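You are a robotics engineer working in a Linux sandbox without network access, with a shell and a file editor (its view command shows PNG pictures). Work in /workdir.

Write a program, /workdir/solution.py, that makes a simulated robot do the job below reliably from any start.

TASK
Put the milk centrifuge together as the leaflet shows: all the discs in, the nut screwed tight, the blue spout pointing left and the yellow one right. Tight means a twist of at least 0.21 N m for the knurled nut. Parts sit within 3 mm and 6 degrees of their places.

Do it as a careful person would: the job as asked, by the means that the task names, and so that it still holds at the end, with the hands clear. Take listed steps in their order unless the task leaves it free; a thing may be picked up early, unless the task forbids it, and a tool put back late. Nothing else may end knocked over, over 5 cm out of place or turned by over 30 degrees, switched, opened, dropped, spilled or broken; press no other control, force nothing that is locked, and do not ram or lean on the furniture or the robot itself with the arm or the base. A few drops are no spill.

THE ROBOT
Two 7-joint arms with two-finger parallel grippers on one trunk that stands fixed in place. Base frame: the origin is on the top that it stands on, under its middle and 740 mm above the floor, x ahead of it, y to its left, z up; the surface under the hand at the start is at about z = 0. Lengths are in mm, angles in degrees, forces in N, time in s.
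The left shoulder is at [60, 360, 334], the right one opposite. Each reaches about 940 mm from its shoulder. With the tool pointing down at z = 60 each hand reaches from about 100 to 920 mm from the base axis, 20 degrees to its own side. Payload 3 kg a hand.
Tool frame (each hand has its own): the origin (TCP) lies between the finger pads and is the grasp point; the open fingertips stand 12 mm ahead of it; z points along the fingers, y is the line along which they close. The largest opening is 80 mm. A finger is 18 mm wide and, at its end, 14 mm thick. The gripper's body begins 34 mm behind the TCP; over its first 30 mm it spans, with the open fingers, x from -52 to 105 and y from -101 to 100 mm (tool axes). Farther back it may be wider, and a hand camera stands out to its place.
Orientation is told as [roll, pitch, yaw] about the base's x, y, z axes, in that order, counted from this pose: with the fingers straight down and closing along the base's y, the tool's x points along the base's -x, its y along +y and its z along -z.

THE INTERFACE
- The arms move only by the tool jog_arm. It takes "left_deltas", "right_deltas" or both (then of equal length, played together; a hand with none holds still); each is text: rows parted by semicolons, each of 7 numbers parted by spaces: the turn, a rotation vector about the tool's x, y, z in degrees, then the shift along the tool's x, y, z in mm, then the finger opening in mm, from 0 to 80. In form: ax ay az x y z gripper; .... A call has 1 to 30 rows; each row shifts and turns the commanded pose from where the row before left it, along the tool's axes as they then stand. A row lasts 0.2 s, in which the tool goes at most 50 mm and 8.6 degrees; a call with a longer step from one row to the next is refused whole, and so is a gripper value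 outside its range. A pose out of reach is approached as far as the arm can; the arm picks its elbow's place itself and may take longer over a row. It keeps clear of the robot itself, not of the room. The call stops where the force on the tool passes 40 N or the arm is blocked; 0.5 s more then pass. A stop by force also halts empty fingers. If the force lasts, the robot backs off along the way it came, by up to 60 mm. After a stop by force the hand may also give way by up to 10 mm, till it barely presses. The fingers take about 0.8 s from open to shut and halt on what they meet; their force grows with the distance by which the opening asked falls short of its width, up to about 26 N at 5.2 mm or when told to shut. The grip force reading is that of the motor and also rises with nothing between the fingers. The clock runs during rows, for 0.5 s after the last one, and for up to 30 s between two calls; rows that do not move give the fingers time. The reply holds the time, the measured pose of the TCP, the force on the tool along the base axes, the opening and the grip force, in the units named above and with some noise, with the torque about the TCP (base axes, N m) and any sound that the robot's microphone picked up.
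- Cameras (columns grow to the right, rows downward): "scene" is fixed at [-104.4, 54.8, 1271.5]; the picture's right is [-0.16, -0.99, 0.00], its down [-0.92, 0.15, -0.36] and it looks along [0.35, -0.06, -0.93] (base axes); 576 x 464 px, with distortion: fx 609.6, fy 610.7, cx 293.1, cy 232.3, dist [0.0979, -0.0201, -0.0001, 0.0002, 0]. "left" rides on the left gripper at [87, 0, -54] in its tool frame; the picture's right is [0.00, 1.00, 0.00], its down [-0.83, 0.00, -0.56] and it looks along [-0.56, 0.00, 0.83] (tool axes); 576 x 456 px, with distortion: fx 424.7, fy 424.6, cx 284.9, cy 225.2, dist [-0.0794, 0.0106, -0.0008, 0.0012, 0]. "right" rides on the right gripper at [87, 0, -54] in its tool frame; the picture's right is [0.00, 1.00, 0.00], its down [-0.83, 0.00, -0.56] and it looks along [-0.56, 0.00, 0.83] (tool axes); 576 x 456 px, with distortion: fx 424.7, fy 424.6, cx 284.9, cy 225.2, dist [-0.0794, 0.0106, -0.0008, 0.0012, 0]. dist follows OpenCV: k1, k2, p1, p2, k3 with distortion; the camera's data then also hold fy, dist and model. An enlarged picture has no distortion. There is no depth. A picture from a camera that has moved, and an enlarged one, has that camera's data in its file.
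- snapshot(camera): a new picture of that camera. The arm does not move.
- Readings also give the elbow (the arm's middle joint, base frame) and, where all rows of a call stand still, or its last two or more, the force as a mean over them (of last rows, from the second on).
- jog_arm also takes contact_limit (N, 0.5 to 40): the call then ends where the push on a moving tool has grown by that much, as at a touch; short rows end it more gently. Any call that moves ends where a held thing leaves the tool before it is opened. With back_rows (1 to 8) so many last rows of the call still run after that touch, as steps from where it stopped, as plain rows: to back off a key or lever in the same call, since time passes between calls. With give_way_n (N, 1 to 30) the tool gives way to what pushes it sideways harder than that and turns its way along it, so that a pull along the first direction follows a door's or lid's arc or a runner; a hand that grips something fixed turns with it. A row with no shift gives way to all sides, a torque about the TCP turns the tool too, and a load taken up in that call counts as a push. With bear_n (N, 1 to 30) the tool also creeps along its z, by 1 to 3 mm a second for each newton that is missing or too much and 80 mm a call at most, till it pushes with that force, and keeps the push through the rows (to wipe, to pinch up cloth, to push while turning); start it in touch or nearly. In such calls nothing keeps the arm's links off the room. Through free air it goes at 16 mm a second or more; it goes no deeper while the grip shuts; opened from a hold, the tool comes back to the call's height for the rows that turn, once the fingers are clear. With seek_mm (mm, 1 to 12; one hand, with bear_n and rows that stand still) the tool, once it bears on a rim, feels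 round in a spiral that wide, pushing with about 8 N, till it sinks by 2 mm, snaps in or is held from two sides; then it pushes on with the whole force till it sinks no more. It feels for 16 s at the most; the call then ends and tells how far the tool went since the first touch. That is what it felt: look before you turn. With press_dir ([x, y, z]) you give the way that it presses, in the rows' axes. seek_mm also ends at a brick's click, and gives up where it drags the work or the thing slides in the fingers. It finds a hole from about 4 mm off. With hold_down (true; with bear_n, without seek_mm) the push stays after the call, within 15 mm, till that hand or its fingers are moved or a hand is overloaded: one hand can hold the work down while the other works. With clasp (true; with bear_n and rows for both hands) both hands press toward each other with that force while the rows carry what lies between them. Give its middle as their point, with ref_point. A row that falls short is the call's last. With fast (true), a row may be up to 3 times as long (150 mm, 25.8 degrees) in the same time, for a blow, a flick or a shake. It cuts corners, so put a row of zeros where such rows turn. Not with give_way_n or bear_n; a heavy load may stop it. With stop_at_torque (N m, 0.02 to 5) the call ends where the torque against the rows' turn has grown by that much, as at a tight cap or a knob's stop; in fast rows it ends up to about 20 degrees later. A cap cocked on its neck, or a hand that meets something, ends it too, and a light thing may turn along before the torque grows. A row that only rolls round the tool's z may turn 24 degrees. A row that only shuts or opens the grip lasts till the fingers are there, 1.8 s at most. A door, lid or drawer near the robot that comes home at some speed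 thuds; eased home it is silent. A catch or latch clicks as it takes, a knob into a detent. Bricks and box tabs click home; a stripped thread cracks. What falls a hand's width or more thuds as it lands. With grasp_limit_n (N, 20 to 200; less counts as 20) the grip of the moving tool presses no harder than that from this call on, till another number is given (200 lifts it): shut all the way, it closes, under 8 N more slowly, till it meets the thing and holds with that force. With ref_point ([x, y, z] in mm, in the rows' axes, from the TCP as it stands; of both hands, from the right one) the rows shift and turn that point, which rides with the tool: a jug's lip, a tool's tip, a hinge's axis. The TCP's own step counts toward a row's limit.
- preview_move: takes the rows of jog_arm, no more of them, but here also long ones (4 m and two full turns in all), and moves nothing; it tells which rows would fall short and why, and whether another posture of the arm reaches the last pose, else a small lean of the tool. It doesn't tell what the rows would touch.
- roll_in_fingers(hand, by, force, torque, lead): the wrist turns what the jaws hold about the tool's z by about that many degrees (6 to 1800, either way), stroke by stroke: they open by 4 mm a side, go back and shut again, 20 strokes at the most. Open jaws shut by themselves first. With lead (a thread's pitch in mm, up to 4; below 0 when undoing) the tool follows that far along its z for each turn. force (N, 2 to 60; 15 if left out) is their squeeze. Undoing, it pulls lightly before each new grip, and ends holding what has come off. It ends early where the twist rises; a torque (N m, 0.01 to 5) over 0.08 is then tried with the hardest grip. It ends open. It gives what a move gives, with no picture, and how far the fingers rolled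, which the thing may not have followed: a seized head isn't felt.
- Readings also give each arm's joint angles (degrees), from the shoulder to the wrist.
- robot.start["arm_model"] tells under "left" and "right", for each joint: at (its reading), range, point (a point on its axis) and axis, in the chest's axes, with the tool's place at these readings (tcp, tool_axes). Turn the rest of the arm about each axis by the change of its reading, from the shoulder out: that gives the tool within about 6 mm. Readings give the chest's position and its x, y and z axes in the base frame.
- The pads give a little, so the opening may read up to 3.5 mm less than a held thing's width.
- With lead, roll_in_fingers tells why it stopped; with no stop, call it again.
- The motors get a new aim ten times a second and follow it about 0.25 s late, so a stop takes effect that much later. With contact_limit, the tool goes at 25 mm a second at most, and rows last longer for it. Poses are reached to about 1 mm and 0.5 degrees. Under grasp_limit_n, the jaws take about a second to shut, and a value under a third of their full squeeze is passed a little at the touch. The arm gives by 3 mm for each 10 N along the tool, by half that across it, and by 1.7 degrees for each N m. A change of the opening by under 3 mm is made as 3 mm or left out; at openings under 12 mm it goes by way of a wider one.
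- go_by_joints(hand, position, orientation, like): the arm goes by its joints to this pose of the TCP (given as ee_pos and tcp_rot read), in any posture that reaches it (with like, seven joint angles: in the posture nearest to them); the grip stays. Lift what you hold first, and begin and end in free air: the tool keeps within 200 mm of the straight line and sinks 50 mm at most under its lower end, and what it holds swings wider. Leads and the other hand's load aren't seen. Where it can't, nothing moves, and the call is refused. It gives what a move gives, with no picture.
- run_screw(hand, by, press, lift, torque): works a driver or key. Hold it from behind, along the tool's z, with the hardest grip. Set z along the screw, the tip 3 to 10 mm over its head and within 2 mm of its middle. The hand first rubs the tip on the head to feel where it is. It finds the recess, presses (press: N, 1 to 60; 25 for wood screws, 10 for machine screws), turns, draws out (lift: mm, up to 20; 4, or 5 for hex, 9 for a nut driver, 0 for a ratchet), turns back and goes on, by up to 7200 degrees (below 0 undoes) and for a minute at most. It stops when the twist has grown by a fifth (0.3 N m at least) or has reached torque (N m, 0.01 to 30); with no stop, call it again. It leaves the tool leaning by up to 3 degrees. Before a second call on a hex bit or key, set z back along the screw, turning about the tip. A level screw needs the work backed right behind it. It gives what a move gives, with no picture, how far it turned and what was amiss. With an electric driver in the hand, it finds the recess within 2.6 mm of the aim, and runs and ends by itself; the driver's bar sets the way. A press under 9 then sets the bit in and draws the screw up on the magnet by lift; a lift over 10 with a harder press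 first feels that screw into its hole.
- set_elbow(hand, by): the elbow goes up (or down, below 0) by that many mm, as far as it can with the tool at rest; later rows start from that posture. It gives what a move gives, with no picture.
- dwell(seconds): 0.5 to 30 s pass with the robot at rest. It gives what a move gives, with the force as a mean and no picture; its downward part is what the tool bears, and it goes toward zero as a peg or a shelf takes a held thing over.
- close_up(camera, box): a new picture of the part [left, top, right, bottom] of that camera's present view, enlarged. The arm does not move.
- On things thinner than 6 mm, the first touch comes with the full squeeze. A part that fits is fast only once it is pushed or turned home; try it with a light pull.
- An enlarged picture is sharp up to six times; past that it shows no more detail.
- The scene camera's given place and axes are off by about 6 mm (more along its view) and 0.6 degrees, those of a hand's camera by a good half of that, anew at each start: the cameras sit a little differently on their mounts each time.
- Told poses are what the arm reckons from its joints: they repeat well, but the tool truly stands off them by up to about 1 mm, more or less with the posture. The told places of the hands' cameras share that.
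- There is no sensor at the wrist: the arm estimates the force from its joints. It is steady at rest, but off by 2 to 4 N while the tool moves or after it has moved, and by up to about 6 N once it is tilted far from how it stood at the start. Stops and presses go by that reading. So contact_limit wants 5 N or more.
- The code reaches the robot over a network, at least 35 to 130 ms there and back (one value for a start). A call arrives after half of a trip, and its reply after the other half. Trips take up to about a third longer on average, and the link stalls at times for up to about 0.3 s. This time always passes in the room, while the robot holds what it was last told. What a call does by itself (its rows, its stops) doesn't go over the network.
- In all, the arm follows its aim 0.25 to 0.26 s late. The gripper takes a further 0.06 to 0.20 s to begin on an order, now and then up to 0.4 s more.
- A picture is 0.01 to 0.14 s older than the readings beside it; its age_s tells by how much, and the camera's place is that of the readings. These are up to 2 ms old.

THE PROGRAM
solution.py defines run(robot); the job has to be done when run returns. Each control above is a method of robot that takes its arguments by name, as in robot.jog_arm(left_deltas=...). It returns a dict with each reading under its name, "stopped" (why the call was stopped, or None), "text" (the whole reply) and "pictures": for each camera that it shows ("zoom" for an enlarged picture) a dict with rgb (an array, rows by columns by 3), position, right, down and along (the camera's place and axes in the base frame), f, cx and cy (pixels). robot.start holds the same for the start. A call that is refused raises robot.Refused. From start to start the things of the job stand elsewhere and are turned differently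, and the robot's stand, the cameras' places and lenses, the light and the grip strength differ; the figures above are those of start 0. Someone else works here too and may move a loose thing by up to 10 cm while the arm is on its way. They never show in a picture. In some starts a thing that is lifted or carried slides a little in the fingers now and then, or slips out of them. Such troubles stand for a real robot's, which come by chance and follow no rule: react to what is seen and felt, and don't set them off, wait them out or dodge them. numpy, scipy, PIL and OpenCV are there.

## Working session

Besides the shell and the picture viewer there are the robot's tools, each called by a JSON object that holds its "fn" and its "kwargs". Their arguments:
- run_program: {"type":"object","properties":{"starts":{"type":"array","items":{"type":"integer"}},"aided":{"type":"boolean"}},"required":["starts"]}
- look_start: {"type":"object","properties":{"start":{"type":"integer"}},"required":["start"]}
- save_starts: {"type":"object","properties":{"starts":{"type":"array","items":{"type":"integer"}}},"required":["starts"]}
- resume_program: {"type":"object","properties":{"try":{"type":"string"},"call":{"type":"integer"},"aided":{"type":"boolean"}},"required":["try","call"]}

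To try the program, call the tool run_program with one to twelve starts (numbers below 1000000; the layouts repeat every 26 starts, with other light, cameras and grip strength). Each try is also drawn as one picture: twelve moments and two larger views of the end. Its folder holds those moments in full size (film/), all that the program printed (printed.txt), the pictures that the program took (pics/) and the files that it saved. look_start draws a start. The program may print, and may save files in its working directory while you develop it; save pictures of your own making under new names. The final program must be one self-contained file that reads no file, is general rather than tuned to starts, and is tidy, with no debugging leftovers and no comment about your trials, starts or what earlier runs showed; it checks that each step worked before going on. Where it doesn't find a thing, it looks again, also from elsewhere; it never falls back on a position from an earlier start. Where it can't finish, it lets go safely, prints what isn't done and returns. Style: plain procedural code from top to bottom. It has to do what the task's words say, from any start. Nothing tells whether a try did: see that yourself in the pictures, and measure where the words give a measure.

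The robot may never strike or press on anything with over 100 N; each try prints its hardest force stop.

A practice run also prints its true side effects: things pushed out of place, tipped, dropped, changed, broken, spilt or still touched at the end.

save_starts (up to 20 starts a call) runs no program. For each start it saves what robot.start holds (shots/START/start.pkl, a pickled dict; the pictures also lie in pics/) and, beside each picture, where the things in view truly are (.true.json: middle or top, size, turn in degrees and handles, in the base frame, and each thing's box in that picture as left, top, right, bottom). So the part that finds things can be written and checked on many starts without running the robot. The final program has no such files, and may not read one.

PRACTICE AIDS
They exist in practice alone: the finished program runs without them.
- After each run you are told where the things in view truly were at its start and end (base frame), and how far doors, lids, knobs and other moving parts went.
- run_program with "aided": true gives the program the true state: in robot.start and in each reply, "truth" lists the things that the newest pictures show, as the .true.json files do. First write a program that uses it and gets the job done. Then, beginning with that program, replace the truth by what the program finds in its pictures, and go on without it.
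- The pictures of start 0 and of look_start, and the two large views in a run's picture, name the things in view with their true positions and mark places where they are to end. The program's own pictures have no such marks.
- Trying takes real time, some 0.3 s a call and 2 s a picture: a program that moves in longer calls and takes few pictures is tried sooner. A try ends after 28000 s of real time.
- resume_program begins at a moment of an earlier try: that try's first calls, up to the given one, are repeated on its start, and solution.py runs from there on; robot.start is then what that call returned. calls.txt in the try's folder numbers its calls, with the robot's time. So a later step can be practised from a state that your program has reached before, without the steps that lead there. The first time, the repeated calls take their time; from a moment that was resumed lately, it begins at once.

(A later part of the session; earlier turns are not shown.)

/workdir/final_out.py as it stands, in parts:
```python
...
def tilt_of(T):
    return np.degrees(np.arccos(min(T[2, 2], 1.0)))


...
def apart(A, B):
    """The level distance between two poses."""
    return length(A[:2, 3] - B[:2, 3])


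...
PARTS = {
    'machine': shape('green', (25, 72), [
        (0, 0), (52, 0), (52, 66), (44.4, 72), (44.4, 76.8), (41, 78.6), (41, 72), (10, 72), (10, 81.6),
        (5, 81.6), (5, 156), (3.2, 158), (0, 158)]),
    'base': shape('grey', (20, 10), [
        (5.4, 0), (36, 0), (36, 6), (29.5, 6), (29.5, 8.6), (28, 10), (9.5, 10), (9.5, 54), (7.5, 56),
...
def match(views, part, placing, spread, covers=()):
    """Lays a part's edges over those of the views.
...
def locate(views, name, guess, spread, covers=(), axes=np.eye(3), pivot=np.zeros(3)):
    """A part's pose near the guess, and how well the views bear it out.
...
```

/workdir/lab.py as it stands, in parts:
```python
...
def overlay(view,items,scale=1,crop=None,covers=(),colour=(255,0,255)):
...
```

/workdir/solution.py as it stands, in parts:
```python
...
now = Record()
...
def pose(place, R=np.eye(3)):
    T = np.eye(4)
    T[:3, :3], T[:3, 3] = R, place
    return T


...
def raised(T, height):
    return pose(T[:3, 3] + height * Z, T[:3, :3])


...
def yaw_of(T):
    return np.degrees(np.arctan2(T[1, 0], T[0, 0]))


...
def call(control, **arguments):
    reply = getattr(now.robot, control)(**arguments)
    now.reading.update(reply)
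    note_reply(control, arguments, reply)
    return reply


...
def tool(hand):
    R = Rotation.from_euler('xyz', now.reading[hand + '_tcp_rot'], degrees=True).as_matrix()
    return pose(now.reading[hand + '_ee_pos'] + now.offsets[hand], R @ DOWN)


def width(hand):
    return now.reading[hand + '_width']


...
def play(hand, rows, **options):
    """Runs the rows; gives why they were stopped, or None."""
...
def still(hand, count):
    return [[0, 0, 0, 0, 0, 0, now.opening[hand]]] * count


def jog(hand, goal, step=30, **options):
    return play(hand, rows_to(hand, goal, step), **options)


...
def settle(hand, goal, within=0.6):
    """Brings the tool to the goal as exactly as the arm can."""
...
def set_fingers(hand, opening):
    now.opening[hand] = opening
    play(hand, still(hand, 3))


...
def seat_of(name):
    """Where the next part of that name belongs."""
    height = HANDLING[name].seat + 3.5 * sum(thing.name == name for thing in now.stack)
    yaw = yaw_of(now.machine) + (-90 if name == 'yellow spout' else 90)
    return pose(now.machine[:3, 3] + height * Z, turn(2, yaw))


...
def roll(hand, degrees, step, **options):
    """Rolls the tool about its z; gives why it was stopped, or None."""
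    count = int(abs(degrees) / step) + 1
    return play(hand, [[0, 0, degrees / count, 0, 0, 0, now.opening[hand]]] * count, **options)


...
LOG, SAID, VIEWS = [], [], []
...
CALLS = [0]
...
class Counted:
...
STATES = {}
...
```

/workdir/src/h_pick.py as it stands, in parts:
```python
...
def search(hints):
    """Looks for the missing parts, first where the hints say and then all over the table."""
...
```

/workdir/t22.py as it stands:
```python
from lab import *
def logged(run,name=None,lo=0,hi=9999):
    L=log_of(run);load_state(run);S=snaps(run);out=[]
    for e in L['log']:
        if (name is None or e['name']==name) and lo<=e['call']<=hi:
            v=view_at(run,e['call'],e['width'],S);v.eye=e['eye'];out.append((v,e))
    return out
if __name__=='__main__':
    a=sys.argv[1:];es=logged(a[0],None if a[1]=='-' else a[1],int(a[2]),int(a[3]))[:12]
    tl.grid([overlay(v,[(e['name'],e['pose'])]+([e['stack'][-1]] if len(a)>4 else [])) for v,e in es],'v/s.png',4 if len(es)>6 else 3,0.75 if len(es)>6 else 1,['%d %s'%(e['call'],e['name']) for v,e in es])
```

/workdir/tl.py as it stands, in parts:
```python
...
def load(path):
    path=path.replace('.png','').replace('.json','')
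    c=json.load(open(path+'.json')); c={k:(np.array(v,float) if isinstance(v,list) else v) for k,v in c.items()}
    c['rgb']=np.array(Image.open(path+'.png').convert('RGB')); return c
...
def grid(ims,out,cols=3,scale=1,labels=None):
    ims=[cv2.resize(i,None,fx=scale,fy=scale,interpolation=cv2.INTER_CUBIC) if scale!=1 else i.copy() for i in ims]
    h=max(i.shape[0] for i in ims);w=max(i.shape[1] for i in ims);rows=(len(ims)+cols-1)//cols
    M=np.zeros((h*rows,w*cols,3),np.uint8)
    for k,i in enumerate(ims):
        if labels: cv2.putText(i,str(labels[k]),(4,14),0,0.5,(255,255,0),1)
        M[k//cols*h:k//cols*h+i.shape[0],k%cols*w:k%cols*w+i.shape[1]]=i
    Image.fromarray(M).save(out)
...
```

```bash
cd /workdir && dmesg 2>/dev/null | tail -5; cat /sys/fs/cgroup/memory.events /sys/fs/cgroup/memory.max /sys/fs/cgroup/memory.peak 2>/dev/null; echo ---15; awk -F'|' '$1>=352 && $1<=372' runs/025_start15/notes.txt | cut -c1-170; awk '/===== nut/{c++} c==1' runs/025_start15/notes.txt | cut -c1-170; grep search runs/025_start15/notes.txt | head -5 | cut -c1-170
```

```text
---15
352|458|850    lower stopped in row 4 (right hand): the force on the tool changed 2.90
352|458|850 down [0.2 0.2 2.9] [1.0, -0.6, 1.2]
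353|460|852 shut 56.50 36.90 [0.9, -0.8, 1.0]
354|460|853 gripped [-0.1  0.4 13.3] [-0.  -0.   0.1] 0.49 free [ 0.1  0.  -0.1] [-0.   0.1  0. ] 0.50
357|463|857 in hand disc same 0.54 slid 0.57 [-0.3 -0.1  0.1] [ 0.2 -0.3  0. ] 56.50
357|463|857 place disc [-13.8 -41.2  65.8 158.3  48.6  52.8 -79. ] 43.25
359|466|862 in hand disc same 0.43 slid 0.44 [-0.2 -0.1  0.1] [ 0.1 -0.2  0. ] 56.50
361|468|864 in hand disc same 0.40 slid 0.42 [-0.3 -0.1  0.1] [ 0.4 -0.3  0. ] 56.50
361|468|864 under [  0.3  -1.2 112.6] 0.44
363|471|873    lower stopped in row 9 (right hand): the force on the tool changed 12.50
364|472|881    lower stopped in row 2 (right hand): the force on the tool changed 12.00
364|472|881 lowered [0.4 0.2 9.5] home 0.00 [1.4, -1.1, 0.4]
366|473|883 in hand disc same 0.05 slid 0.08 [ 1.5  0.3 -0.6] [-0.7  0.5  0. ] 56.50
366|473|883 SETBACK the disc has slipped
367|475|886 aside disc [520. 240.   0.] -30.00 82.59
370|480|892 in hand disc same 0.04 slid 0.09 [-0.2  0.8  0.7] [-0.5 -0.  -0. ] 55.60
472|601|1102 ===== nut
476|607|1109    review nut 0.40 0.59
476|607|1109    review float 0.35 0.46
476|607|1109    review tank 0.37 0.35
476|607|1109 plan nut right [ -30.4    8.1   -5.7  156.9    3.1   15.1 -144. ] pitch 0 span 32 87.35 9.95
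480|613|1114 measured nut [ 375.9 -593.9   -0.2] [ 1.1  1.6 -0.2] tilt 0.77 0.31
480|613|1114    level [ 376.  -594.1    0. ] 0.30
482|614|1116 measured nut [ 375.9 -594.    -0.4] [-0.1  0.1 -0.4] tilt 0.82 0.36
482|614|1116    level [ 375.9 -594.6   -0.1] 0.33
486|619|1121    lower  0.46
486|619|1121 down [-0.1 -0.3  0.5] [-0.3, -1.3, 0.0]
487|620|1123 shut 28.90 37.20 [0.1, -0.9, -0.3]
488|620|1125 gripped [-0.2  0.2 14.5] [-0.3  0.2 -0.1] 0.43 free [-0.5 -0.1  0.2] [ 0.4 -0.4 -0. ] 0.44
491|623|1130 in hand nut same 0.39 slid 0.36 [-1.4  0.1  0.7] [-0.2 -0.8 -0. ] 28.90
491|623|1130 place nut [   5.   -26.9   45.6  160.5   28.    42.4 -139. ] 43.68
494|628|1137 in hand nut same 0.27 slid 0.32 [-4.7  0.2  1.7] [-0.7 -4.3  0. ] 28.90
496|629|1139 in hand nut same 0.27 slid 0.34 [-5.   0.2  1.9] [-0.7 -4.5 -0. ] 28.90
496|629|1140 under [-0.5 -0.2 95.7] 0.40
502|635|1147    lower stopped in row 5 (right hand): the force on the tool changed 3.05
502|635|1147 lowered [-0.7  0.7  9.1] home 10.00 [0.1, -1.9, 1.3]
507|642|1159 nut 219.80 [ 1.8 -0.6  4.9] 0.10 8.14
512|650|1184 SOUND heard: thud
514|653|1188 nut 220.50 [0.5 0.4 6.2] 0.04 7.22
519|660|1193 SETBACK the nut does not get tight
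522|666|1199 search [ 250. -580.] ['nut'] []
524|668|1202 search [ 520. -580.] ['nut'] []
526|671|1205 search [ 250. -340.] ['nut'] []
528|674|1208 search [ 520. -340.] ['nut'] []
530|676|1211 search [ 250. -100.] ['nut'] []
```

```bash
cd /workdir && echo ---19; awk -F'|' '$1>=595 && $1<=640' runs/025_start19/notes.txt | cut -c1-170; echo ---0;  awk -F'|' '$1>=378 && $1<=400' runs/025_start0/notes.txt | cut -c1-200; awk '/===== nut/{c++} /===== blue/{c=0} c==1' runs/025_start0/notes.txt | cut -c1-170 | tail -32
```

```text
---19
598|765|1470    review yellow spout 0.52 0.28
598|765|1470    review tap 0.58 0.80
598|765|1470 plan yellow spout right [  21.8   11.8  -56.5  153.2 -153.4  -22.4   96. ] pitch 0 span 3.40 70.25 89.22
604|774|1479 measured yellow spout [ 264.3 -429.6    0.1] [0.4 0.7 0.1] tilt 0.35 0.53
604|774|1479    level [ 264.4 -429.3   -0.1] 0.50
606|776|1481 measured yellow spout [ 264.4 -429.6    0.2] [ 0.  -0.2  0.2] tilt 0.30 0.51
606|776|1481    level [ 264.6 -429.3    0. ] 0.45
611|781|1486    lower  -0.52
611|781|1486 down [ 0.5  0.4 -0.5] [-1.7, 1.3, 1.2]
612|783|1488 shut 1.80 38.70 [-1.5, 1.6, 1.2]
613|783|1489 gripped [-0.2 47.  35.1] [ 1.   0.2 -0.2] 0.55 free [ 0. -0. -0.] [ 0.1 -0.  -0. ] 0.57
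616|786|1495 in hand yellow spout same 0.55 slid 0.55 [-0.2  0.1  0.2] [-0.  -0.1  0. ] 1.60
616|786|1495 place yellow spout [ 37.7 -15.3   6.7 152.5   3.1  42.7 -79. ] 50.94
618|792|1508 refused right [  22.9  -13.7  -32.5  134.3 -106.8   -7.2   83.9] [ 37.7 -15.3   6.7 152.5   3.1  42.7 -79. ]
618|792|1508 refused right [  22.9  -13.7  -32.5  134.3 -106.8   -7.2   83.9] [ 30.3 -14.5 -12.9 143.4 -51.9  17.7   2.5]
622|798|1521 in hand yellow spout same 0.09 slid 0.59 [-1.7 -0.3  3.7] [ 0.6 -2.   0.2] 1.30
622|798|1521 SETBACK the yellow spout has slipped
623|800|1525 ===== yellow spout
632|814|1549 seated yellow spout [-1.8  2.4  1.4] tilt 4.44 yaw 1.26 0.22
632|814|1550    level [-1.2  0.7  0. ] 0.17
634|819|1560 search [350.5 -77.3] ['yellow spout'] []
636|821|1564 search [480.5 -77.3] ['yellow spout'] []
639|827|1572 search [350.5  52.7] ['yellow spout'] []
---0
380|482|915 in hand brass disc same 0.52 slid 0.55 [-0.3 -0.1  0.1] [ 0.3 -0.5 -0. ] 34.30
382|483|918 in hand brass disc same 0.55 slid 0.58 [-0.4 -0.   0.1] [ 0.1 -0.5  0. ] 34.30
382|483|918 under [  0.3  -0.  116. ] 0.54
388|490|955 STOPPED jog_arm stopped in row 5 (left hand): the force on the tool passed its limit at 40 N (the readings are from after the 
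388|490|955    lower stopped in row 5 (left hand): the force on the tool passed i 2.05
388|490|955 lowered [ 0.1 -1.  -0.4] home 0.00 [0.0, 1.0, 1.5]
392|494|972 seated brass disc [ 0.3 -1.1 -1.4] tilt 0.09 yaw 0.00 0.52
392|494|972    level [ 0.3 -0.5 -0.3] 0.43
392|494|972 RIGHT
392|494|972 ===== hood
394|498|977    review hood 0.55 0.36
394|498|977 plan hood left [ 16.1  15.6  -0.1 134.    0.   30.5 -29. ] pitch 0 span 44 101.69 77.47
398|502|980 measured hood [558.7 217.4  -0.8] [ 0.7  0.4 -0.8] tilt 0.24 0.53
398|502|980    level [558.3 217.6  -0.3] 0.49
400|504|982 measured hood [558.7 217.2  -0.4] [ 0.3 -0.4 -0.1] tilt 0.38 0.58
400|504|982    level [558.4 217.5  -0.3] 0.52
427|539|1041    review nut 0.45 0.50
427|539|1041    review float 0.35 0.10
427|539|1041    review tank 0.40 0.65
427|539|1041 plan nut right [-19.9  20.8  -2.4 134.4   2.   24.8 -99. ] pitch 0 span 32 93.22 33.27
431|543|1045 measured nut [ 534.7 -557.4   -0.2] [ 0.6 -0.6 -0.2] tilt 0.44 0.36
431|543|1045    level [ 534.6 -557.5   -0. ] 0.36
433|544|1046 measured nut [ 534.7 -557.3   -0.5] [ 0.1  0.1 -0.5] tilt 0.93 0.38
433|544|1046    level [ 534.5 -558.1   -0.1] 0.36
436|548|1049    lower  0.17
436|548|1049 down [-0.3 -0.4  0.2] [0.5, -0.3, -0.3]
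437|550|1050 shut 28.90 26.20 [0.7, -0.3, -0.1]
438|550|1051 gripped [-0.2 -0.3 14.2] [-0.  -0.4 -0.2] 0.41 free [-1.   0.   0.6] [ 0.  -0.4  0. ] 0.44
441|553|1055 in hand nut same 0.42 slid 0.40 [-0.  0.  0.] [-0.1 -0.  -0. ] 28.90
441|553|1056 place nut [  45.8  -19.9    0.3  161.5   -0.1   38.6 -119. ] 43.86
444|557|1062 in hand nut same 0.44 slid 0.44 [-2.1 -0.1  1.2] [ 0.5 -1.4  0. ] 28.90
446|558|1065 in hand nut same 0.46 slid 0.43 [-1.1 -0.1  0.7] [ 0.4 -0.7 -0. ] 28.90
446|558|1065 under [ 0.7 -0.  95.5] 0.39
449|561|1069    lower stopped in row 4 (right hand): the force on the tool changed 3.28
449|561|1069 lowered [ 0.2 -0.2  9.3] home 10.00 [1.2, 0.5, 0.1]
454|569|1082 nut 219.50 [0.5 1.  5.4] 0.07 8.37
461|579|1101 nut 219.90 [1.9 0.3 5.6] 0.09 7.45
468|589|1181 nut 220.60 [ 1.6 -0.4  5.6] 0.08 6.53
475|599|1265 nut 220.40 [ 1.9 -0.4  4. ] 0.13 5.61
483|610|1357 nut 220.40 [1.2 0.5 2. ] 0.15 4.70
490|620|1432 nut 220.40 [ 1.2 -0.1 -0.3] 0.39 1.05
495|628|1505 STOPPED jog_arm stopped in row 11 (right hand): the torque grew by the amount asked; the commanded pose is now the measured on
495|628|1505    firm at 76.00 [0.2, 0.17, 0.15]
496|630|1527    then 91.20 [0.11, 0.14, 0.07] 28.90
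499|633|1539 nut 91.20 [ 1.2 -0.2 -0.3] 0.40 0.67
505|647|1700 nut 204.70 [ 1.9  0.3 -0.3] 0.41 -0.19
511|659|1774 nut 204.70 [ 1.6 -0.2 -0.3] 0.43 -1.04
517|675|1912 RIGHT
```

```bash
cd /workdir && cat t27.py t28.py | head -40; python3 t27.py 025_start15 361 366 370 488 491 494 496 507 514; grep -h "shut" runs/02[3-5]*/notes.txt | awk '$3<6 {print $3, int($4)}' | sort -n | uniq -c | awk '{printf "%s@%sx%s ", $2,$3,$1}'
```

```text
from lab import *
run=sys.argv[1];S=snaps(run);ims=[]
for c in map(int,sys.argv[2:]):
    im=np.array(Image.open(S[c]).convert('RGB'));cv2.putText(im,str(c),(5,20),0,0.7,(255,0,255),2);ims.append(im)
while len(ims)%3 and len(ims)>2: ims.append(0*ims[0])
Image.fromarray(np.vstack([np.hstack(ims[k:k+3]) for k in range(0,len(ims),3)])).save('v/s.png')
from t22 import *
a=sys.argv[1:];es=logged(a[0],a[1],int(a[2]),int(a[3]))[:8]
ims=[]
for v,e in es:
    v.rgb=255*(np.clip(v.rgb,0,255)/255)**0.6
    ims.append(overlay(v,[(e['name'],e['pose'])],int(a[4]) if len(a)>4 else 2,456))
tl.grid(ims,'v/s.png',4,1,['%d %s'%(e['call'],e['name']) for v,e in es])
1.80@28x1 1.80@29x1 1.80@34x1 1.80@38x2 1.90@26x1 2.00@26x1 2.00@29x2 2.00@35x1 2.00@40x1 2.10@35x1 2.20@24x1 2.20@29x1 2.20@42x1 2.30@26x1 2.40@38x1 2.50@30x1 2.50@42x1 2.60@28x1 2.60@29x1 2.60@33x1 2.60@40x1 2.70@25x1 2.70@26x1 2.70@27x1 2.70@32x1 2.70@43x1 2.80@28x1 2.90@26x1 2.90@39x1 3.00@24x1 3.00@34x1 3.00@37x1 3.10@26x1 3.10@39x1 3.10@42x1 3.20@24x1 3.20@27x1 3.20@29x1 3.20@35x1 3.20@38x1 3.30@33x1 3.30@34x1 3.40@27x1 3.40@32x1 3.50@23x1 3.50@26x1 3.50@29x1 3.70@33x1 3.80@29x2 4.20@23x1 4.20@26x2 4.20@34x1 4.30@38x1 4.40@33x1 4.40@38x1 4.40@39x1 4.50@29x1 4.50@34x1 4.50@37x1 4.60@42x1 4.70@26x1 
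```

View /workdir/v/s.png

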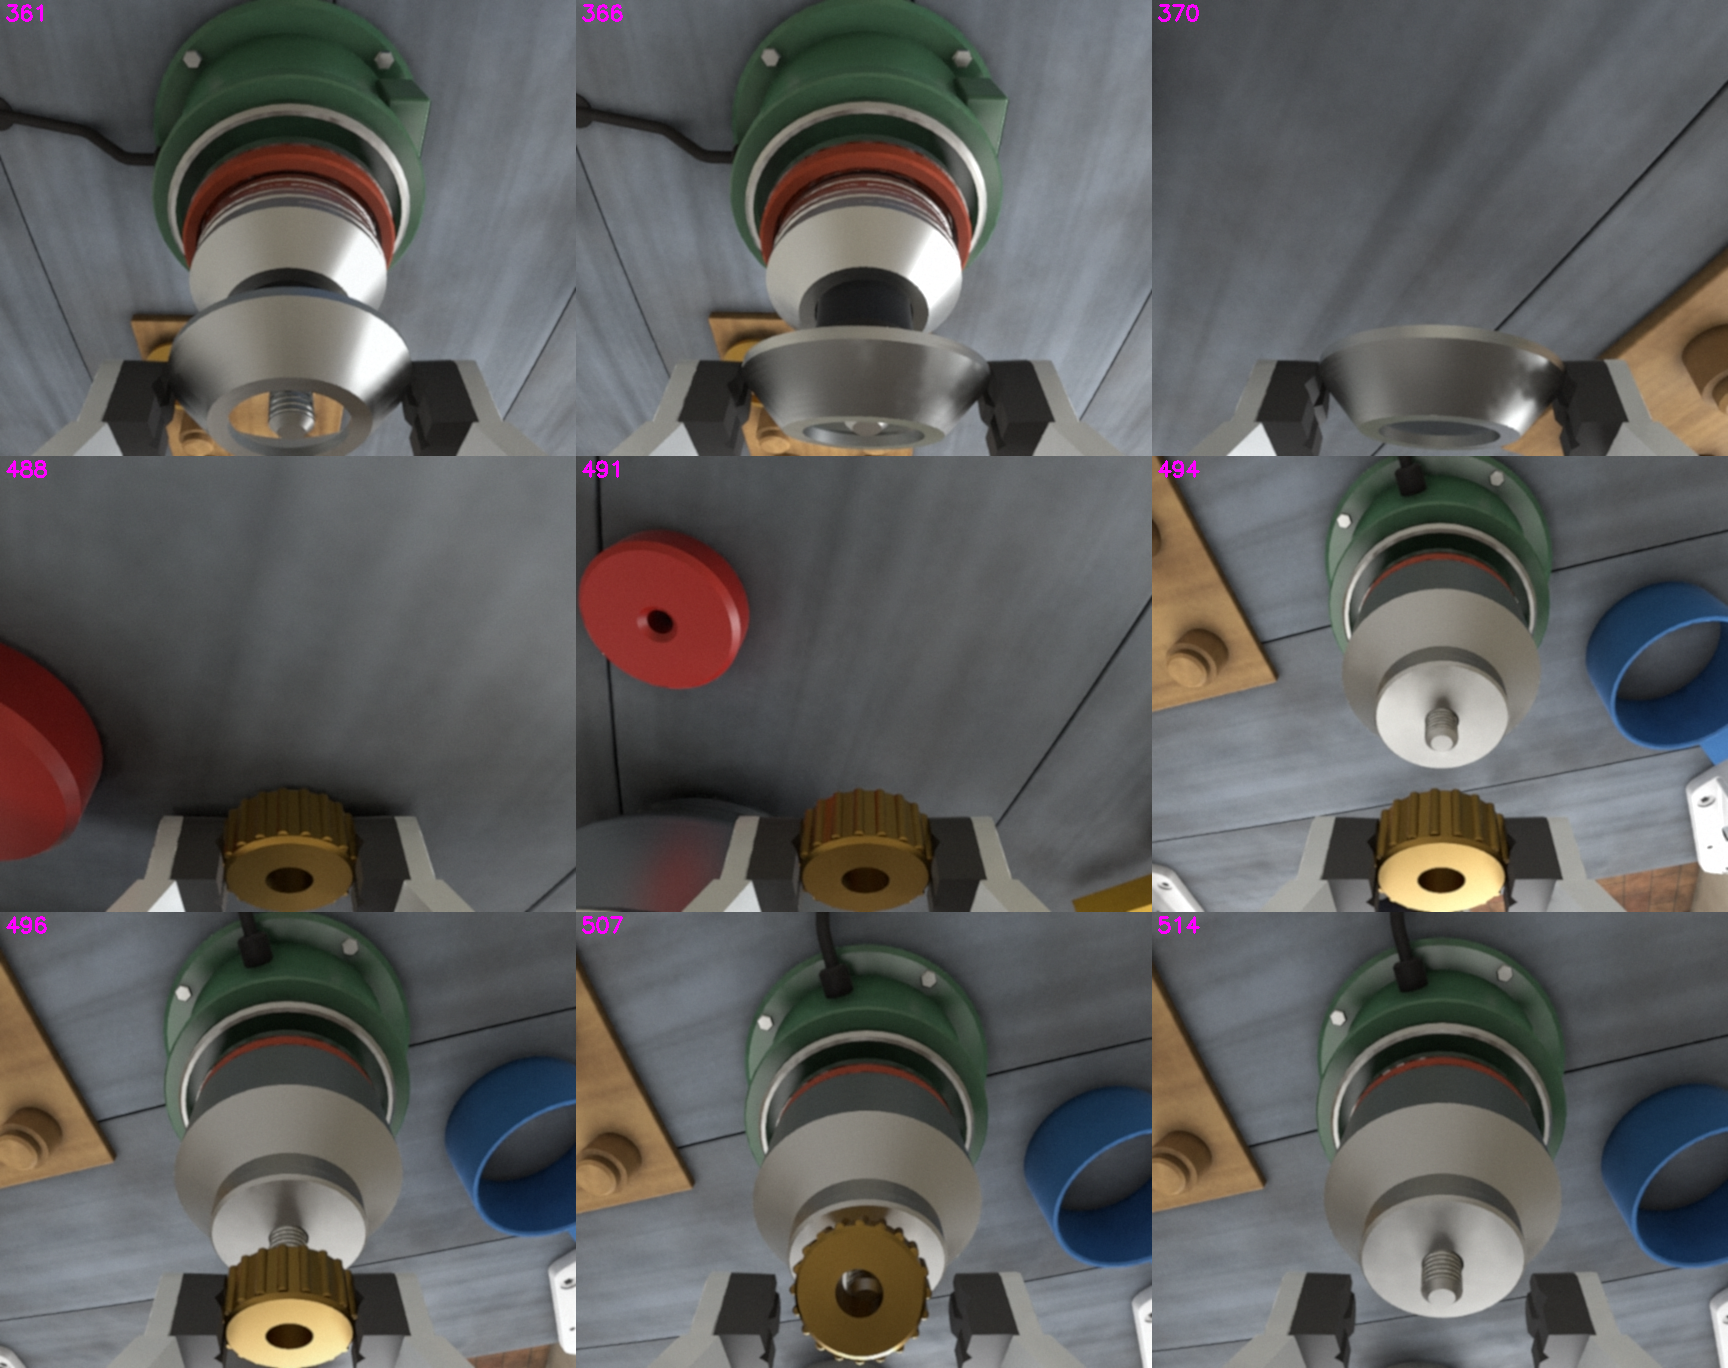

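```bash
cd /workdir && cat > t36.py <<'E'
import re,glob,numpy as np,collections
for f in sorted(glob.glob('runs/02[0-9]*/notes.txt')):
    pitch=0;low=False
    for l in open(f):
        m=re.search(r' plan .* pitch (-?\d+)',l)
        if m: pitch=int(m[1]);low=False
        if ' lowered ' in l: low=True
        m=re.match(r'(\d+)\|.* in hand (.*) same (\S+) slid (\S+) (\[.*\]) (\[.*\]) (\S+)',l)
        if m and (float(m[4])>1.15*float(m[3])+0.02 or float(m[4])<0.2):
            print(f.split('/')[1][1:].replace('_start','/'),m[1],m[2][:6],'p%d'%pitch,'CAUGHT' if low else '',m[3],m[4],re.sub(' +',' ',m[5]+m[6]),m[7])
E
python3 t36.py
```

```text
20/4 89 ring p42  0.36 0.53 [0.3 0.3 0.3][-3.4 -0.4 0. ] 4.60
20/4 817 tap p0 CAUGHT 0.41 0.59 [ 0.4 0. -1.1][-0.2 -0.5 -0.1] 43.40
20/4 850 tap p0  0.28 0.39 [ 2.6 0. -4.8][ 0. -1.4 0. ] 14.10
20/4 854 tap p0  0.33 0.51 [ 3. 0. -8.5][-0.1 0.6 -0. ] 14.10
21/1 605 blue s p0  0.64 0.76 [-1.2 0.2 1.7][ 0. 0.3 -0.1] 20.80
21/1 608 blue s p0  0.54 0.70 [ 1.4 -0. -0.6][-0.2 0.3 0. ] 20.80
21/1 649 yellow p20  0.30 0.42 [-0.3 -0.4 0.4][ 1.4 -0. -1.8] 3.40
22/10 640 chambe p0  0.33 0.40 [-0.2 0.1 0.5][-0.2 -0.3 0. ] 1.90
22/11 60 disc p32  0.06 0.49 [ 0.7 -1.3 1.1][ 0.1 -0.4 -0. ] 54.90
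22/11 121 ring p42  0.44 0.56 [-0.3 -0.3 0.6][2.1 0.4 0. ] 4.60
22/12 98 ring p42  0.40 0.51 [-1. -0.5 1.1][ 2.3 0.1 -0. ] 4.60
23/12 96 ring p42  0.42 0.51 [-0.8 -0.4 0.9][ 2.3 1.1 -0. ] 4.20
23/12 360 disc p20 CAUGHT 0.10 0.56 [0.3 0.1 0.2][-1.1 13.7 -0. ] 55.50
23/12 366 disc p20 CAUGHT 0.08 0.51 [-0.7 -0.1 -1. ][ 0.8 -13.7 -0. ] 55.30
23/12 743 tap p42  0.29 0.74 [-3. 0.4 5.4][-0.3 1.8 -0.1] 6.80
23/12 803 tap p42  0.36 0.50 [-0.8 -0.1 0.4][-0.7 -0.5 -1.4] 43.10
23/9 576 blue s p0  0.63 0.77 [-1.4 0.6 1.9][-0.2 0.4 -0.3] 21.00
23/9 578 blue s p0  0.52 0.70 [ 1.4 0. -1.1][-0. -0. -0.] 21.00
24/13 430 nut p0  0.12 0.42 [ 1.1 -0. 2.1][-0.1 0.7 0. ] 28.10
24/3 685 float p0  0.42 0.53 [-0.6 0. 0.5][0. 0.2 0. ] 47.70
24/7 128 ring p42  0.44 0.56 [ 0.2 -0.2 1.2][1.1 2.2 0. ] 4.40
24/7 325 disc p0 CAUGHT 0.08 0.54 [ 0. 0.1 -0.3][-0.2 2.6 -0. ] 55.20
24/7 675 yellow p20  0.24 0.48 [-0.1 0.5 0.8][-0.8 0.4 -0.5] 3.10
24/7 806 tap p0  0.26 0.67 [-0.7 0.5 4.9][-0.4 -0.5 0.1] 43.10
25/0 93 ring p42  0.49 0.59 [-0.5 0.3 0.7][-2.3 -0.2 -0. ] 4.70
25/15 99 ring p42  0.49 0.60 [-0.8 0.3 0.9][-3.2 0.7 -0. ] 4.40
25/15 366 disc p0 CAUGHT 0.05 0.08 [ 1.5 0.3 -0.6][-0.7 0.5 0. ] 56.50
25/15 370 disc p0 CAUGHT 0.04 0.09 [-0.2 0.8 0.7][-0.5 -0. -0. ] 55.60
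25/15 496 nut p0  0.27 0.34 [-5. 0.2 1.9][-0.7 -4.5 -0. ] 28.90
25/16 90 ring p42  0.19 0.57 [-0.6 -0.2 -0.9][ 2.7 -3.2 -0. ] 4.50
25/16 115 cone p0  0.02 0.05 [-5.7 0. -2.6][-0.1 -5.4 -0. ] 24.80
25/16 118 cone p0  0.03 0.05 [-6.7 -0.4 -1.8][ 0.2 -6.6 -0. ] 24.80
25/16 215 disc p0  0.06 0.49 [ 0.2 -0. 2.8][-0.4 -4.7 0. ] 55.00
25/16 371 disc p20  0.23 0.59 [ 0. -0.1 0.3][ 0.7 6. -0. ] 55.50
25/16 440 hood p0  0.07 0.64 [-0.6 -0.2 3.6][ 0.2 -0.4 -0. ] 42.50
25/16 687 float p0  0.34 0.52 [-1.3 -0.1 0.5][ 0.2 -0. 0. ] 47.80
25/17 382 brass  p0  0.03 0.60 [ 0. -0.1 7.1][ 0.1 -0.1 0. ] 33.80
25/17 731 tap p0  0.08 0.48 [-0.6 0.5 11.5][-0.4 0.5 0.5] 12.90
25/17 733 tap p0  0.48 0.60 [-1. -0. 1.][ 0.1 -1.5 -0.4] 12.90
25/18 671 yellow p0  0.44 0.61 [-1.3 0.3 4.8][1.5 1.7 1. ] 2.60
25/18 792 tap p42  0.00 0.00 [ 0. -0. 0.][-0. 0. 0.] 13.80
25/18 796 tap p42  0.00 0.00 [-0. -0. 0.][ 0. -0. -0.] 13.80
25/19 93 ring p42  0.38 0.52 [-0.5 0.5 0.9][-2.5 -0.2 -0. ] 4.30
25/19 416 hood p20  0.11 0.55 [-0.4 -0. 5.2][ 0. 1.8 -0. ] 42.00
25/19 622 yellow p0  0.09 0.59 [-1.7 -0.3 3.7][ 0.6 -2. 0.2] 1.30
25/2 103 ring p42  0.47 0.58 [-0.6 -0.5 0.8][2.5 0.3 0. ] 4.50
25/2 170 disc p0 CAUGHT 0.05 0.14 [-1.4 -0.1 -1.9][-0.1 10. -0. ] 56.50
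25/2 173 disc p0 CAUGHT 0.05 0.40 [ 0.6 0. -0.3][-1.5 16.3 -0. ] 56.50
25/2 763 tap p0  0.26 0.37 [-0.9 -0.4 2.7][ 0.5 0.6 -0. ] 13.30
25/5 333 disc p20 CAUGHT 0.06 0.68 [ 1.2 0.1 -1. ][-0.4 14.4 -0. ] 55.70
25/5 341 disc p20 CAUGHT 0.08 0.58 [-2.9 -0.1 -1.4][ -1. -18. 0.] 55.00
25/5 658 tap p42  0.00 0.00 [-0. -0. 0.][ 0. -0. 0.] 13.80
25/5 663 tap p42  0.00 0.00 [-0. 0. 0.][0. 0. 0.] 13.80
```

```bash
cd /workdir && cat t22.py; python3 t27.py 025_start0 446 454 461 475 490 505; grep -h " nut [0-9]" runs/02[3-5]*/notes.txt | awk '{print $(NF-1)}' | sort -n | awk '{a[NR]=$1} END{for(i=1;i<=NR;i+=8) printf "%s ", a[i]}'
```

```text
from lab import *
def logged(run,name=None,lo=0,hi=9999):
    L=log_of(run);load_state(run);S=snaps(run);out=[]
    for e in L['log']:
        if (name is None or e['name']==name) and lo<=e['call']<=hi:
            v=view_at(run,e['call'],e['width'],S);v.eye=e['eye'];out.append((v,e))
    return out
if __name__=='__main__':
    a=sys.argv[1:];es=logged(a[0],None if a[1]=='-' else a[1],int(a[2]),int(a[3]))[:12]
    tl.grid([overlay(v,[(e['name'],e['pose'])]+([e['stack'][-1]] if len(a)>4 else [])) for v,e in es],'v/s.png',4 if len(es)>6 else 3,0.75 if len(es)>6 else 1,['%d %s'%(e['call'],e['name']) for v,e in es])
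0.04 0.22 0.27 0.30 0.31 0.32 0.32 0.33 0.34 0.34 0.35 0.36 0.36 0.37 0.37 0.38 0.39 0.39 0.40 0.40 0.41 0.42 0.44 0.45 
```

View /workdir/v/s.png

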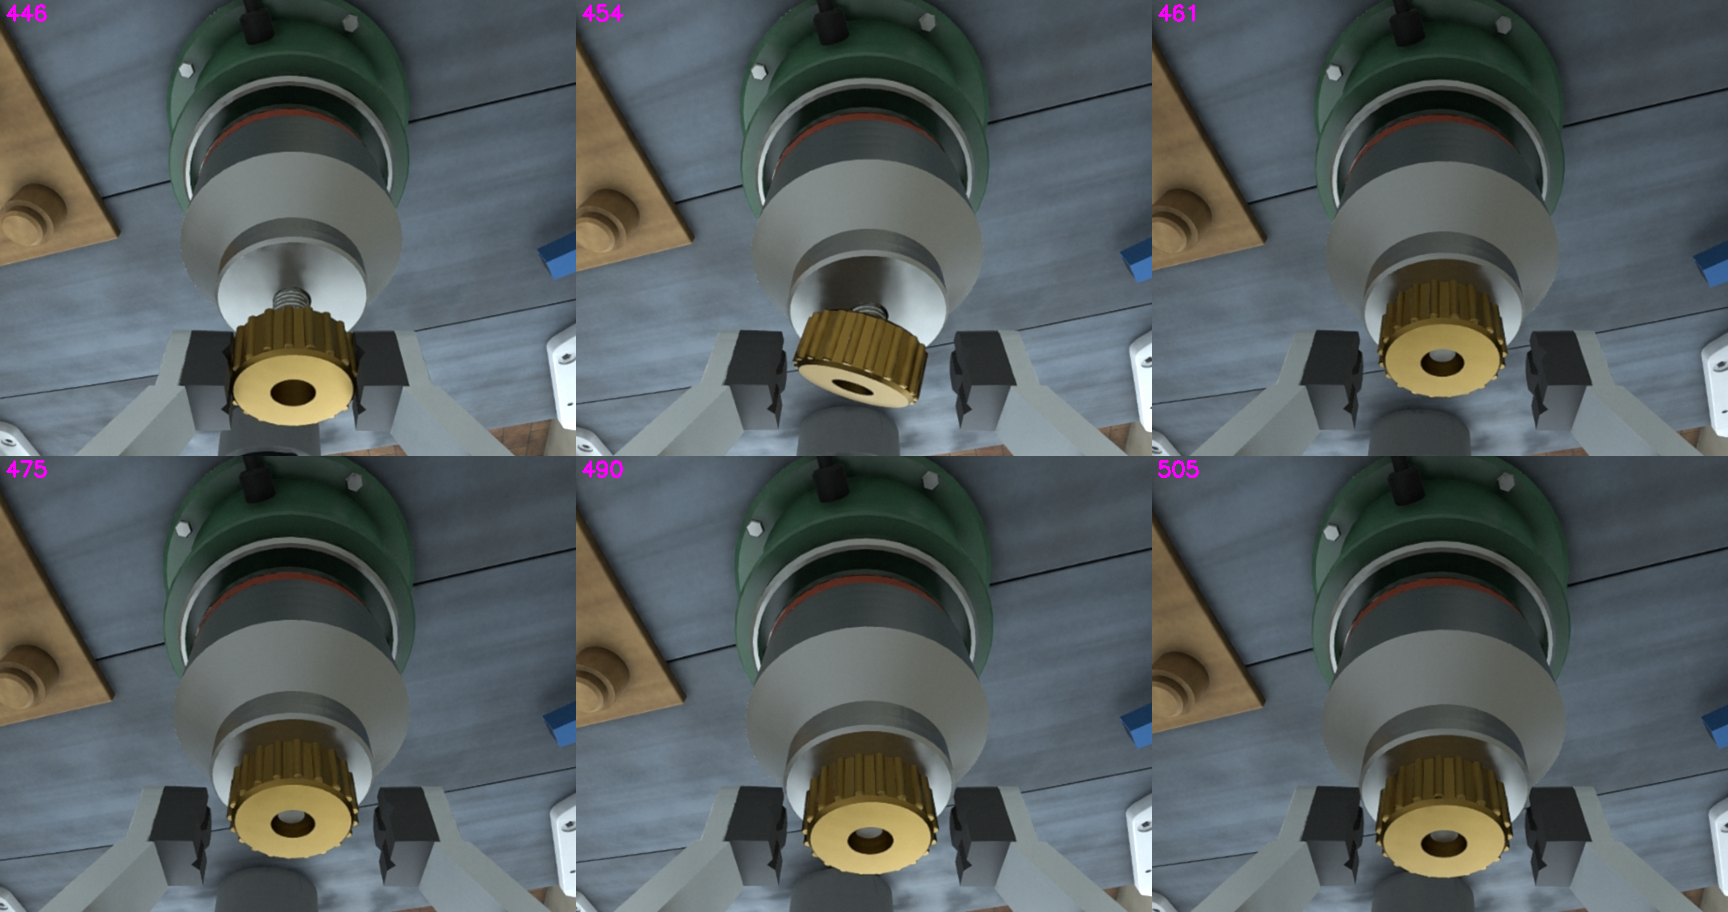

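```bash
cd /workdir && cat > exp.py <<'E'
"""exp.py RUN checkpoint file: builds an experiment that starts from a checkpoint's knowledge"""
import sys,pickle,glob
s=''.join(open(f).read() for f in sorted(glob.glob('src/*.py')))
st=pickle.load(open(f'runs/{sys.argv[1]}/log.pkl','rb'))['states']
c=max(k for k in st if k<=int(sys.argv[2]))
s+='\n\nSTOP_AFTER=99\nSTATE=%r\n'%st[c]
s+='''
def truth(hand, word):
    r=call('snapshot',camera=hand)
    return [(t['name'],t.get('middle'),t.get('turn',t.get('turned')),{k:v for k,v in t.items() if k not in ('name','middle','turn','size','box','boxes')}) for t in r.get('truth',[]) if word in t['name']]
def run(robot):
    vars(now).update(pickle.loads(STATE));now.robot=Counted(robot);now.reading.update(robot.start);CALLS[0]=%d
    try: experiment()
    except Exception: print(traceback.format_exc()[-600:])
    pickle.dump(dict(log=LOG, states=STATES, views=VIEWS), open('log.pkl', 'wb'))
'''%int(sys.argv[2])
s+=open(sys.argv[3]).read()
open('solution.py','w').write(s)
E
cat > x1.py <<'E'
def rest_read(hand):
    play(hand, still(hand,4)); return np.array(now.reading[hand+'_force']).tolist(), now.reading[hand+'_ft_torque'][2]
def experiment():
    hand='right'; now.opening[hand]=42; seat=seat_of('nut')
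    print(truth(hand,'nut'))
    R=tool(hand)[:3,:3]
    settle(hand,pose(seat[:3,3]+14*Z,R),0.8)
    print('open',rest_read(hand))
    roll(hand,10,4);print('open+10',rest_read(hand))
    set_fingers(hand,0);print('shut',width(hand),rest_read(hand))
    for k in range(6):
        roll(hand,10,4);print('+10',rest_read(hand),round(yaw_of(tool(hand)),1))
    set_fingers(hand,42);print('open',rest_read(hand));print(truth(hand,'nut'))
    set_fingers(hand,0);T=tool(hand)
    jog(hand,raised(T,3),1);print('pull',(tool(hand)-T)[:3,3],rest_read(hand));print(truth(hand,'nut'))
E
python3 exp.py 025_start0 461 x1.py; sed -n 459,463p runs/025_start0/calls.txt
```

```text
459 576.7 s jog_arm
460 579.3 s jog_arm
461 579.4 s snapshot
462 580.2 s jog_arm
463 581.6 s jog_arm
```

{"fn": "resume_program", "kwargs": {"try": "025_start0", "call": 461, "aided": true}}

```text
start 0: the program ran to its end; ended at 610 s after 26 calls; force stops 1, the hardest at 40 N; side effects: skimmer nut is still touched; picture: runs/026_start0/film.png
truly, at the start (base frame, mm): bowl base middle [509.0, 10.0, 28.0], turned 114.0 degrees; rubber ring middle [609.0, 452.0, 4.0], turned 42.0 degrees; feed cone middle [534.0, 328.0, 24.0], turned -1.0 degrees; cone disc middle [215.0, 288.0, 7.0], turned 165.0 degrees; cone disc middle [299.0, 231.0, 25.0], turned -90.0 degrees; cone disc middle [299.0, 149.0, 25.0], turned -90.0 degrees; cone disc middle [259.0, 22.0, 11.0], turned 141.0 degrees; cone disc middle [381.0, 313.0, 25.0], turned -90.0 degrees; cone disc middle [381.0, 231.0, 25.0], turned -90.0 degrees; cone disc middle [381.0, 149.0, 25.0], turned -90.0 degrees; brass top disc middle [397.0, -3.0, 11.0], turned -42.0 degrees; bowl hood middle [558.0, 218.0, 26.0],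 turned -132.0 degrees; skim milk spout middle [207.0, -313.0, 26.0], turned -69.0 degrees; cream spout middle [205.0, -540.0, 19.0], turned -143.0 degrees; float chamber middle [445.0, -184.0, 21.0], turned -143.0 degrees; red float middle [616.0, -504.0, 8.0], turned 138.0 degrees
truly, at the end (base frame, mm): bowl base middle [310.0, -100.0, 110.0], turned 90.0 degrees; rubber ring middle [311.0, -100.0, 92.0], turned -11.0 degrees; feed cone middle [310.0, -100.0, 116.0], turned -59.0 degrees; bowl hood middle [310.0, -100.0, 122.0], turned 168.0 degrees; skim milk spout middle [207.0, -313.0, 26.0], turned -69.0 degrees; cream spout middle [205.0, -540.0, 19.0], turned -143.0 degrees; float chamber middle [445.0, -184.0, 21.0], turned -143.0 degrees; red float middle [616.0, -504.0, 8.0], turned 138.0 degrees; milk bowl middle [476.0, -425.0, 36.0], turned -85.0 degrees; tap plug middle [605.0, -368.0, 41.0], turned 60.0 degrees; knurled nut middle [310.0, -100.0, 161.0], turned -70.0 degrees; draining board middle [340.0, 190.0, 18.0], turned -90.0 degrees; tap holder middle [545.0, -300.0, 11.0], turned -90.0 degrees; leaflet middle [689.0, -114.0, 133.0], turned -90.0 degrees
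[]
open ([0.9, -1.5, 0.0], 0.08)
open+10 ([0.6, -0.9, 1.0], 0.11)
shut 28.5 ([1.5, -0.1, 1.4], 0.2)
+10 ([0.8, 0.3, 0.8], 0.03) -34.9
+10 ([0.4, 0.8, -0.4], 0.08) -45.2
+10 ([2.0, 1.0, 0.3], 0.1) -55.1
+10 ([0.0, 0.3, 0.2], 0.05) -64.9
+10 ([-0.8, 0.1, 0.5], 0.22) -74.8
+10 ([-0.4, -0.1, 0.5], 0.13) -84.9
open ([-0.5, -0.2, 0.4], 0.13)
[]
pull [0.1 0.4 2.7] ([1.2, 1.8, -2.0], 0.05)
[]
```

```bash
cd /workdir && cat > t37.py <<'E'
from t22 import *
run=sys.argv[1];es=logged(run,'nut',int(sys.argv[2]),int(sys.argv[3]));ims=[]
for v,e in es:
    cov=[(PARTS[n],T) for n,T in e['stack'][:1]+e['stack'][-3:]];m=e['stack'][0][1]
    if apart(e['pose'],m)>10: continue
    res=[locate([v],'nut',pose(m[:3,3]+z*Z),(1,1,1.5,2,2,0),cov,pivot=7*Z) for z in (148,151,154,157)]
    T,s=max(res,key=lambda r:r[1])
    r2=[locate([v],'nut',pose(m[:3,3]+z*Z),(0.3,0.3,1.5,0,0,0),cov,pivot=7*Z) for z in (148,151,154,157)]
    T2,s2=max(r2,key=lambda r:r[1])
    H,sh=locate([v],'hood',e['stack'][-1][1],(1,1,0.5,0,0,0),[(PARTS['nut'],T)])
    print(e['call'],(T-m)[:3,3]-148*Z,'tilt %.1f %.2f'%(tilt_of(T),s),'| axis',(T2-m)[:3,3]-148*Z,'%.2f'%s2,'| hood',(H-m)[:3,3],'tool',(v.tool-m)[:3,3])
    ims.append(overlay(v,[('nut',T)],3,420,cov))
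tl.grid(ims[:8],'v/s.png',4,1)
E
python3 t37.py 025_start0 446 520; python3 t37.py 025_start8 430 530 | head -14;  python3 t37.py 025_start0 446 520 >/dev/null
```

```text
446 [-0.7 -0.3  0.6] tilt 2.1 0.10 | axis [-0.1 -0.   0.4] 0.09 | hood [ 0.3  0.  94.8] tool [  0.7  -0.  176.8]
454 [-0.3 -0.2 -1.1] tilt 3.5 0.14 | axis [-0.  -0.1 -1.3] 0.12 | hood [ 0.4 -0.1 94.7] tool [  0.1  -0.  170.3]
461 [ 1.5  0.4 -0.3] tilt 0.2 0.40 | axis [ 0.9  0.6 -0.8] 0.38 | hood [ 0.5  0.2 94.9] tool [  0.    0.1 169.1]
468 [ 1.2 -0.3 -0.3] tilt 0.3 0.37 | axis [ 0.5 -0.1 -1. ] 0.33 | hood [ 0.5 -0.2 94.8] tool [ -0.4  -0.3 168.7]
475 [ 1.4 -0.4 -0.3] tilt 0.5 0.40 | axis [ 0.7  0.  -1. ] 0.37 | hood [ 0.4 -0.1 94.8] tool [ -0.2  -0.  167.4]
483 [ 0.9  0.6 -0.3] tilt 0.2 0.42 | axis [ 0.6  0.6 -0.6] 0.40 | hood [ 0.2  0.1 94.8] tool [ -0.1   0.1 166.3]
490 [ 0.8  0.  -0.5] tilt 0.4 0.38 | axis [ 0.6 -0.1 -0.7] 0.41 | hood [ 0.1  0.  94.7] tool [ -0.5   0.4 162.8]
499 [ 0.7 -0.1 -0.6] tilt 0.5 0.39 | axis [ 0.5 -0.1 -0.8] 0.37 | hood [ 0.3 -0.1 94.7] tool [ -0.4  -0.1 161.4]
505 [ 1.6  0.4 -0.4] tilt 0.3 0.42 | axis [ 0.9  0.5 -1. ] 0.37 | hood [ 0.5  0.2 94.8] tool [  0.1   0.3 162. ]
511 [ 1.4 -0.1 -0.4] tilt 0.3 0.42 | axis [ 0.9 -0.  -0.8] 0.40 | hood [ 0.4  0.2 94.7] tool [  0.4   0.1 162. ]
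441 [-0.5 -0.   1.1] tilt 0.9 0.08 | axis [0.1 0.  1.5] 0.07 | hood [ 0.1 -0.2 95. ] tool [  0.9   1.2 202.3]
443 [-0.6 -0.7 13.5] tilt 0.2 0.46 | axis [ 0.  -0.1  0.3] 0.09 | hood [ 0.2 -0.7 94.2] tool [ -0.3  -0.3 176. ]
452 [1.4 0.3 7.5] tilt 0.1 0.40 | axis [0.5 0.1 6.9] 0.33 | hood [ 0.1 -0.5 94.5] tool [  0.2   0.2 169.3]
459 [1.7 0.3 6.7] tilt 0.2 0.38 | axis [0.5 0.1 5.9] 0.33 | hood [ 0.2 -0.4 94.5] tool [ -0.5  -0.1 168.7]
466 [1.2 0.4 5.5] tilt 0.5 0.36 | axis [0.5 0.1 5. ] 0.29 | hood [ 0.3 -0.5 94.6] tool [  0.7   0.4 167.8]
474 [1.2 0.2 4.6] tilt 0.3 0.39 | axis [ 0.5 -0.   4.2] 0.34 | hood [ 0.1 -0.6 94.5] tool [  0.6   0.4 166.5]
481 [1.5 0.4 3.8] tilt 0.0 0.42 | axis [0.7 0.2 3.2] 0.35 | hood [ 0.3 -0.4 94.5] tool [  0.1   0.4 165.5]
488 [1.5 0.3 3.1] tilt 0.2 0.38 | axis [0.5 0.1 2.5] 0.33 | hood [ 0.  -0.5 94.6] tool [ -0.2  -0.1 165.4]
495 [1.  0.3 1.8] tilt 0.2 0.38 | axis [0.5 0.2 1.4] 0.33 | hood [ 0.2 -0.3 94.6] tool [  0.1   0.3 163.3]
503 [0.8 0.2 0.7] tilt 0.6 0.36 | axis [0.4 0.  0.4] 0.32 | hood [ 0.2 -0.6 94.5] tool [  0.4   0.4 163.3]
509 [1.3 0.4 0.5] tilt 0.0 0.39 | axis [ 0.5  0.3 -0. ] 0.35 | hood [-0.  -0.4 94.7] tool [ -0.3   0.3 162.8]
516 [ 1.4  0.4 -0.4] tilt 0.2 0.34 | axis [ 0.6  0.3 -0.9] 0.33 | hood [ 0.2 -0.3 94.6] tool [  0.8   0.7 162.1]
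523 [ 0.9  0.2 -0.6] tilt 0.3 0.36 | axis [ 0.5  0.1 -1. ] 0.31 | hood [ 0.1 -0.6 94.6] tool [ -1.2   0.9 162. ]
```

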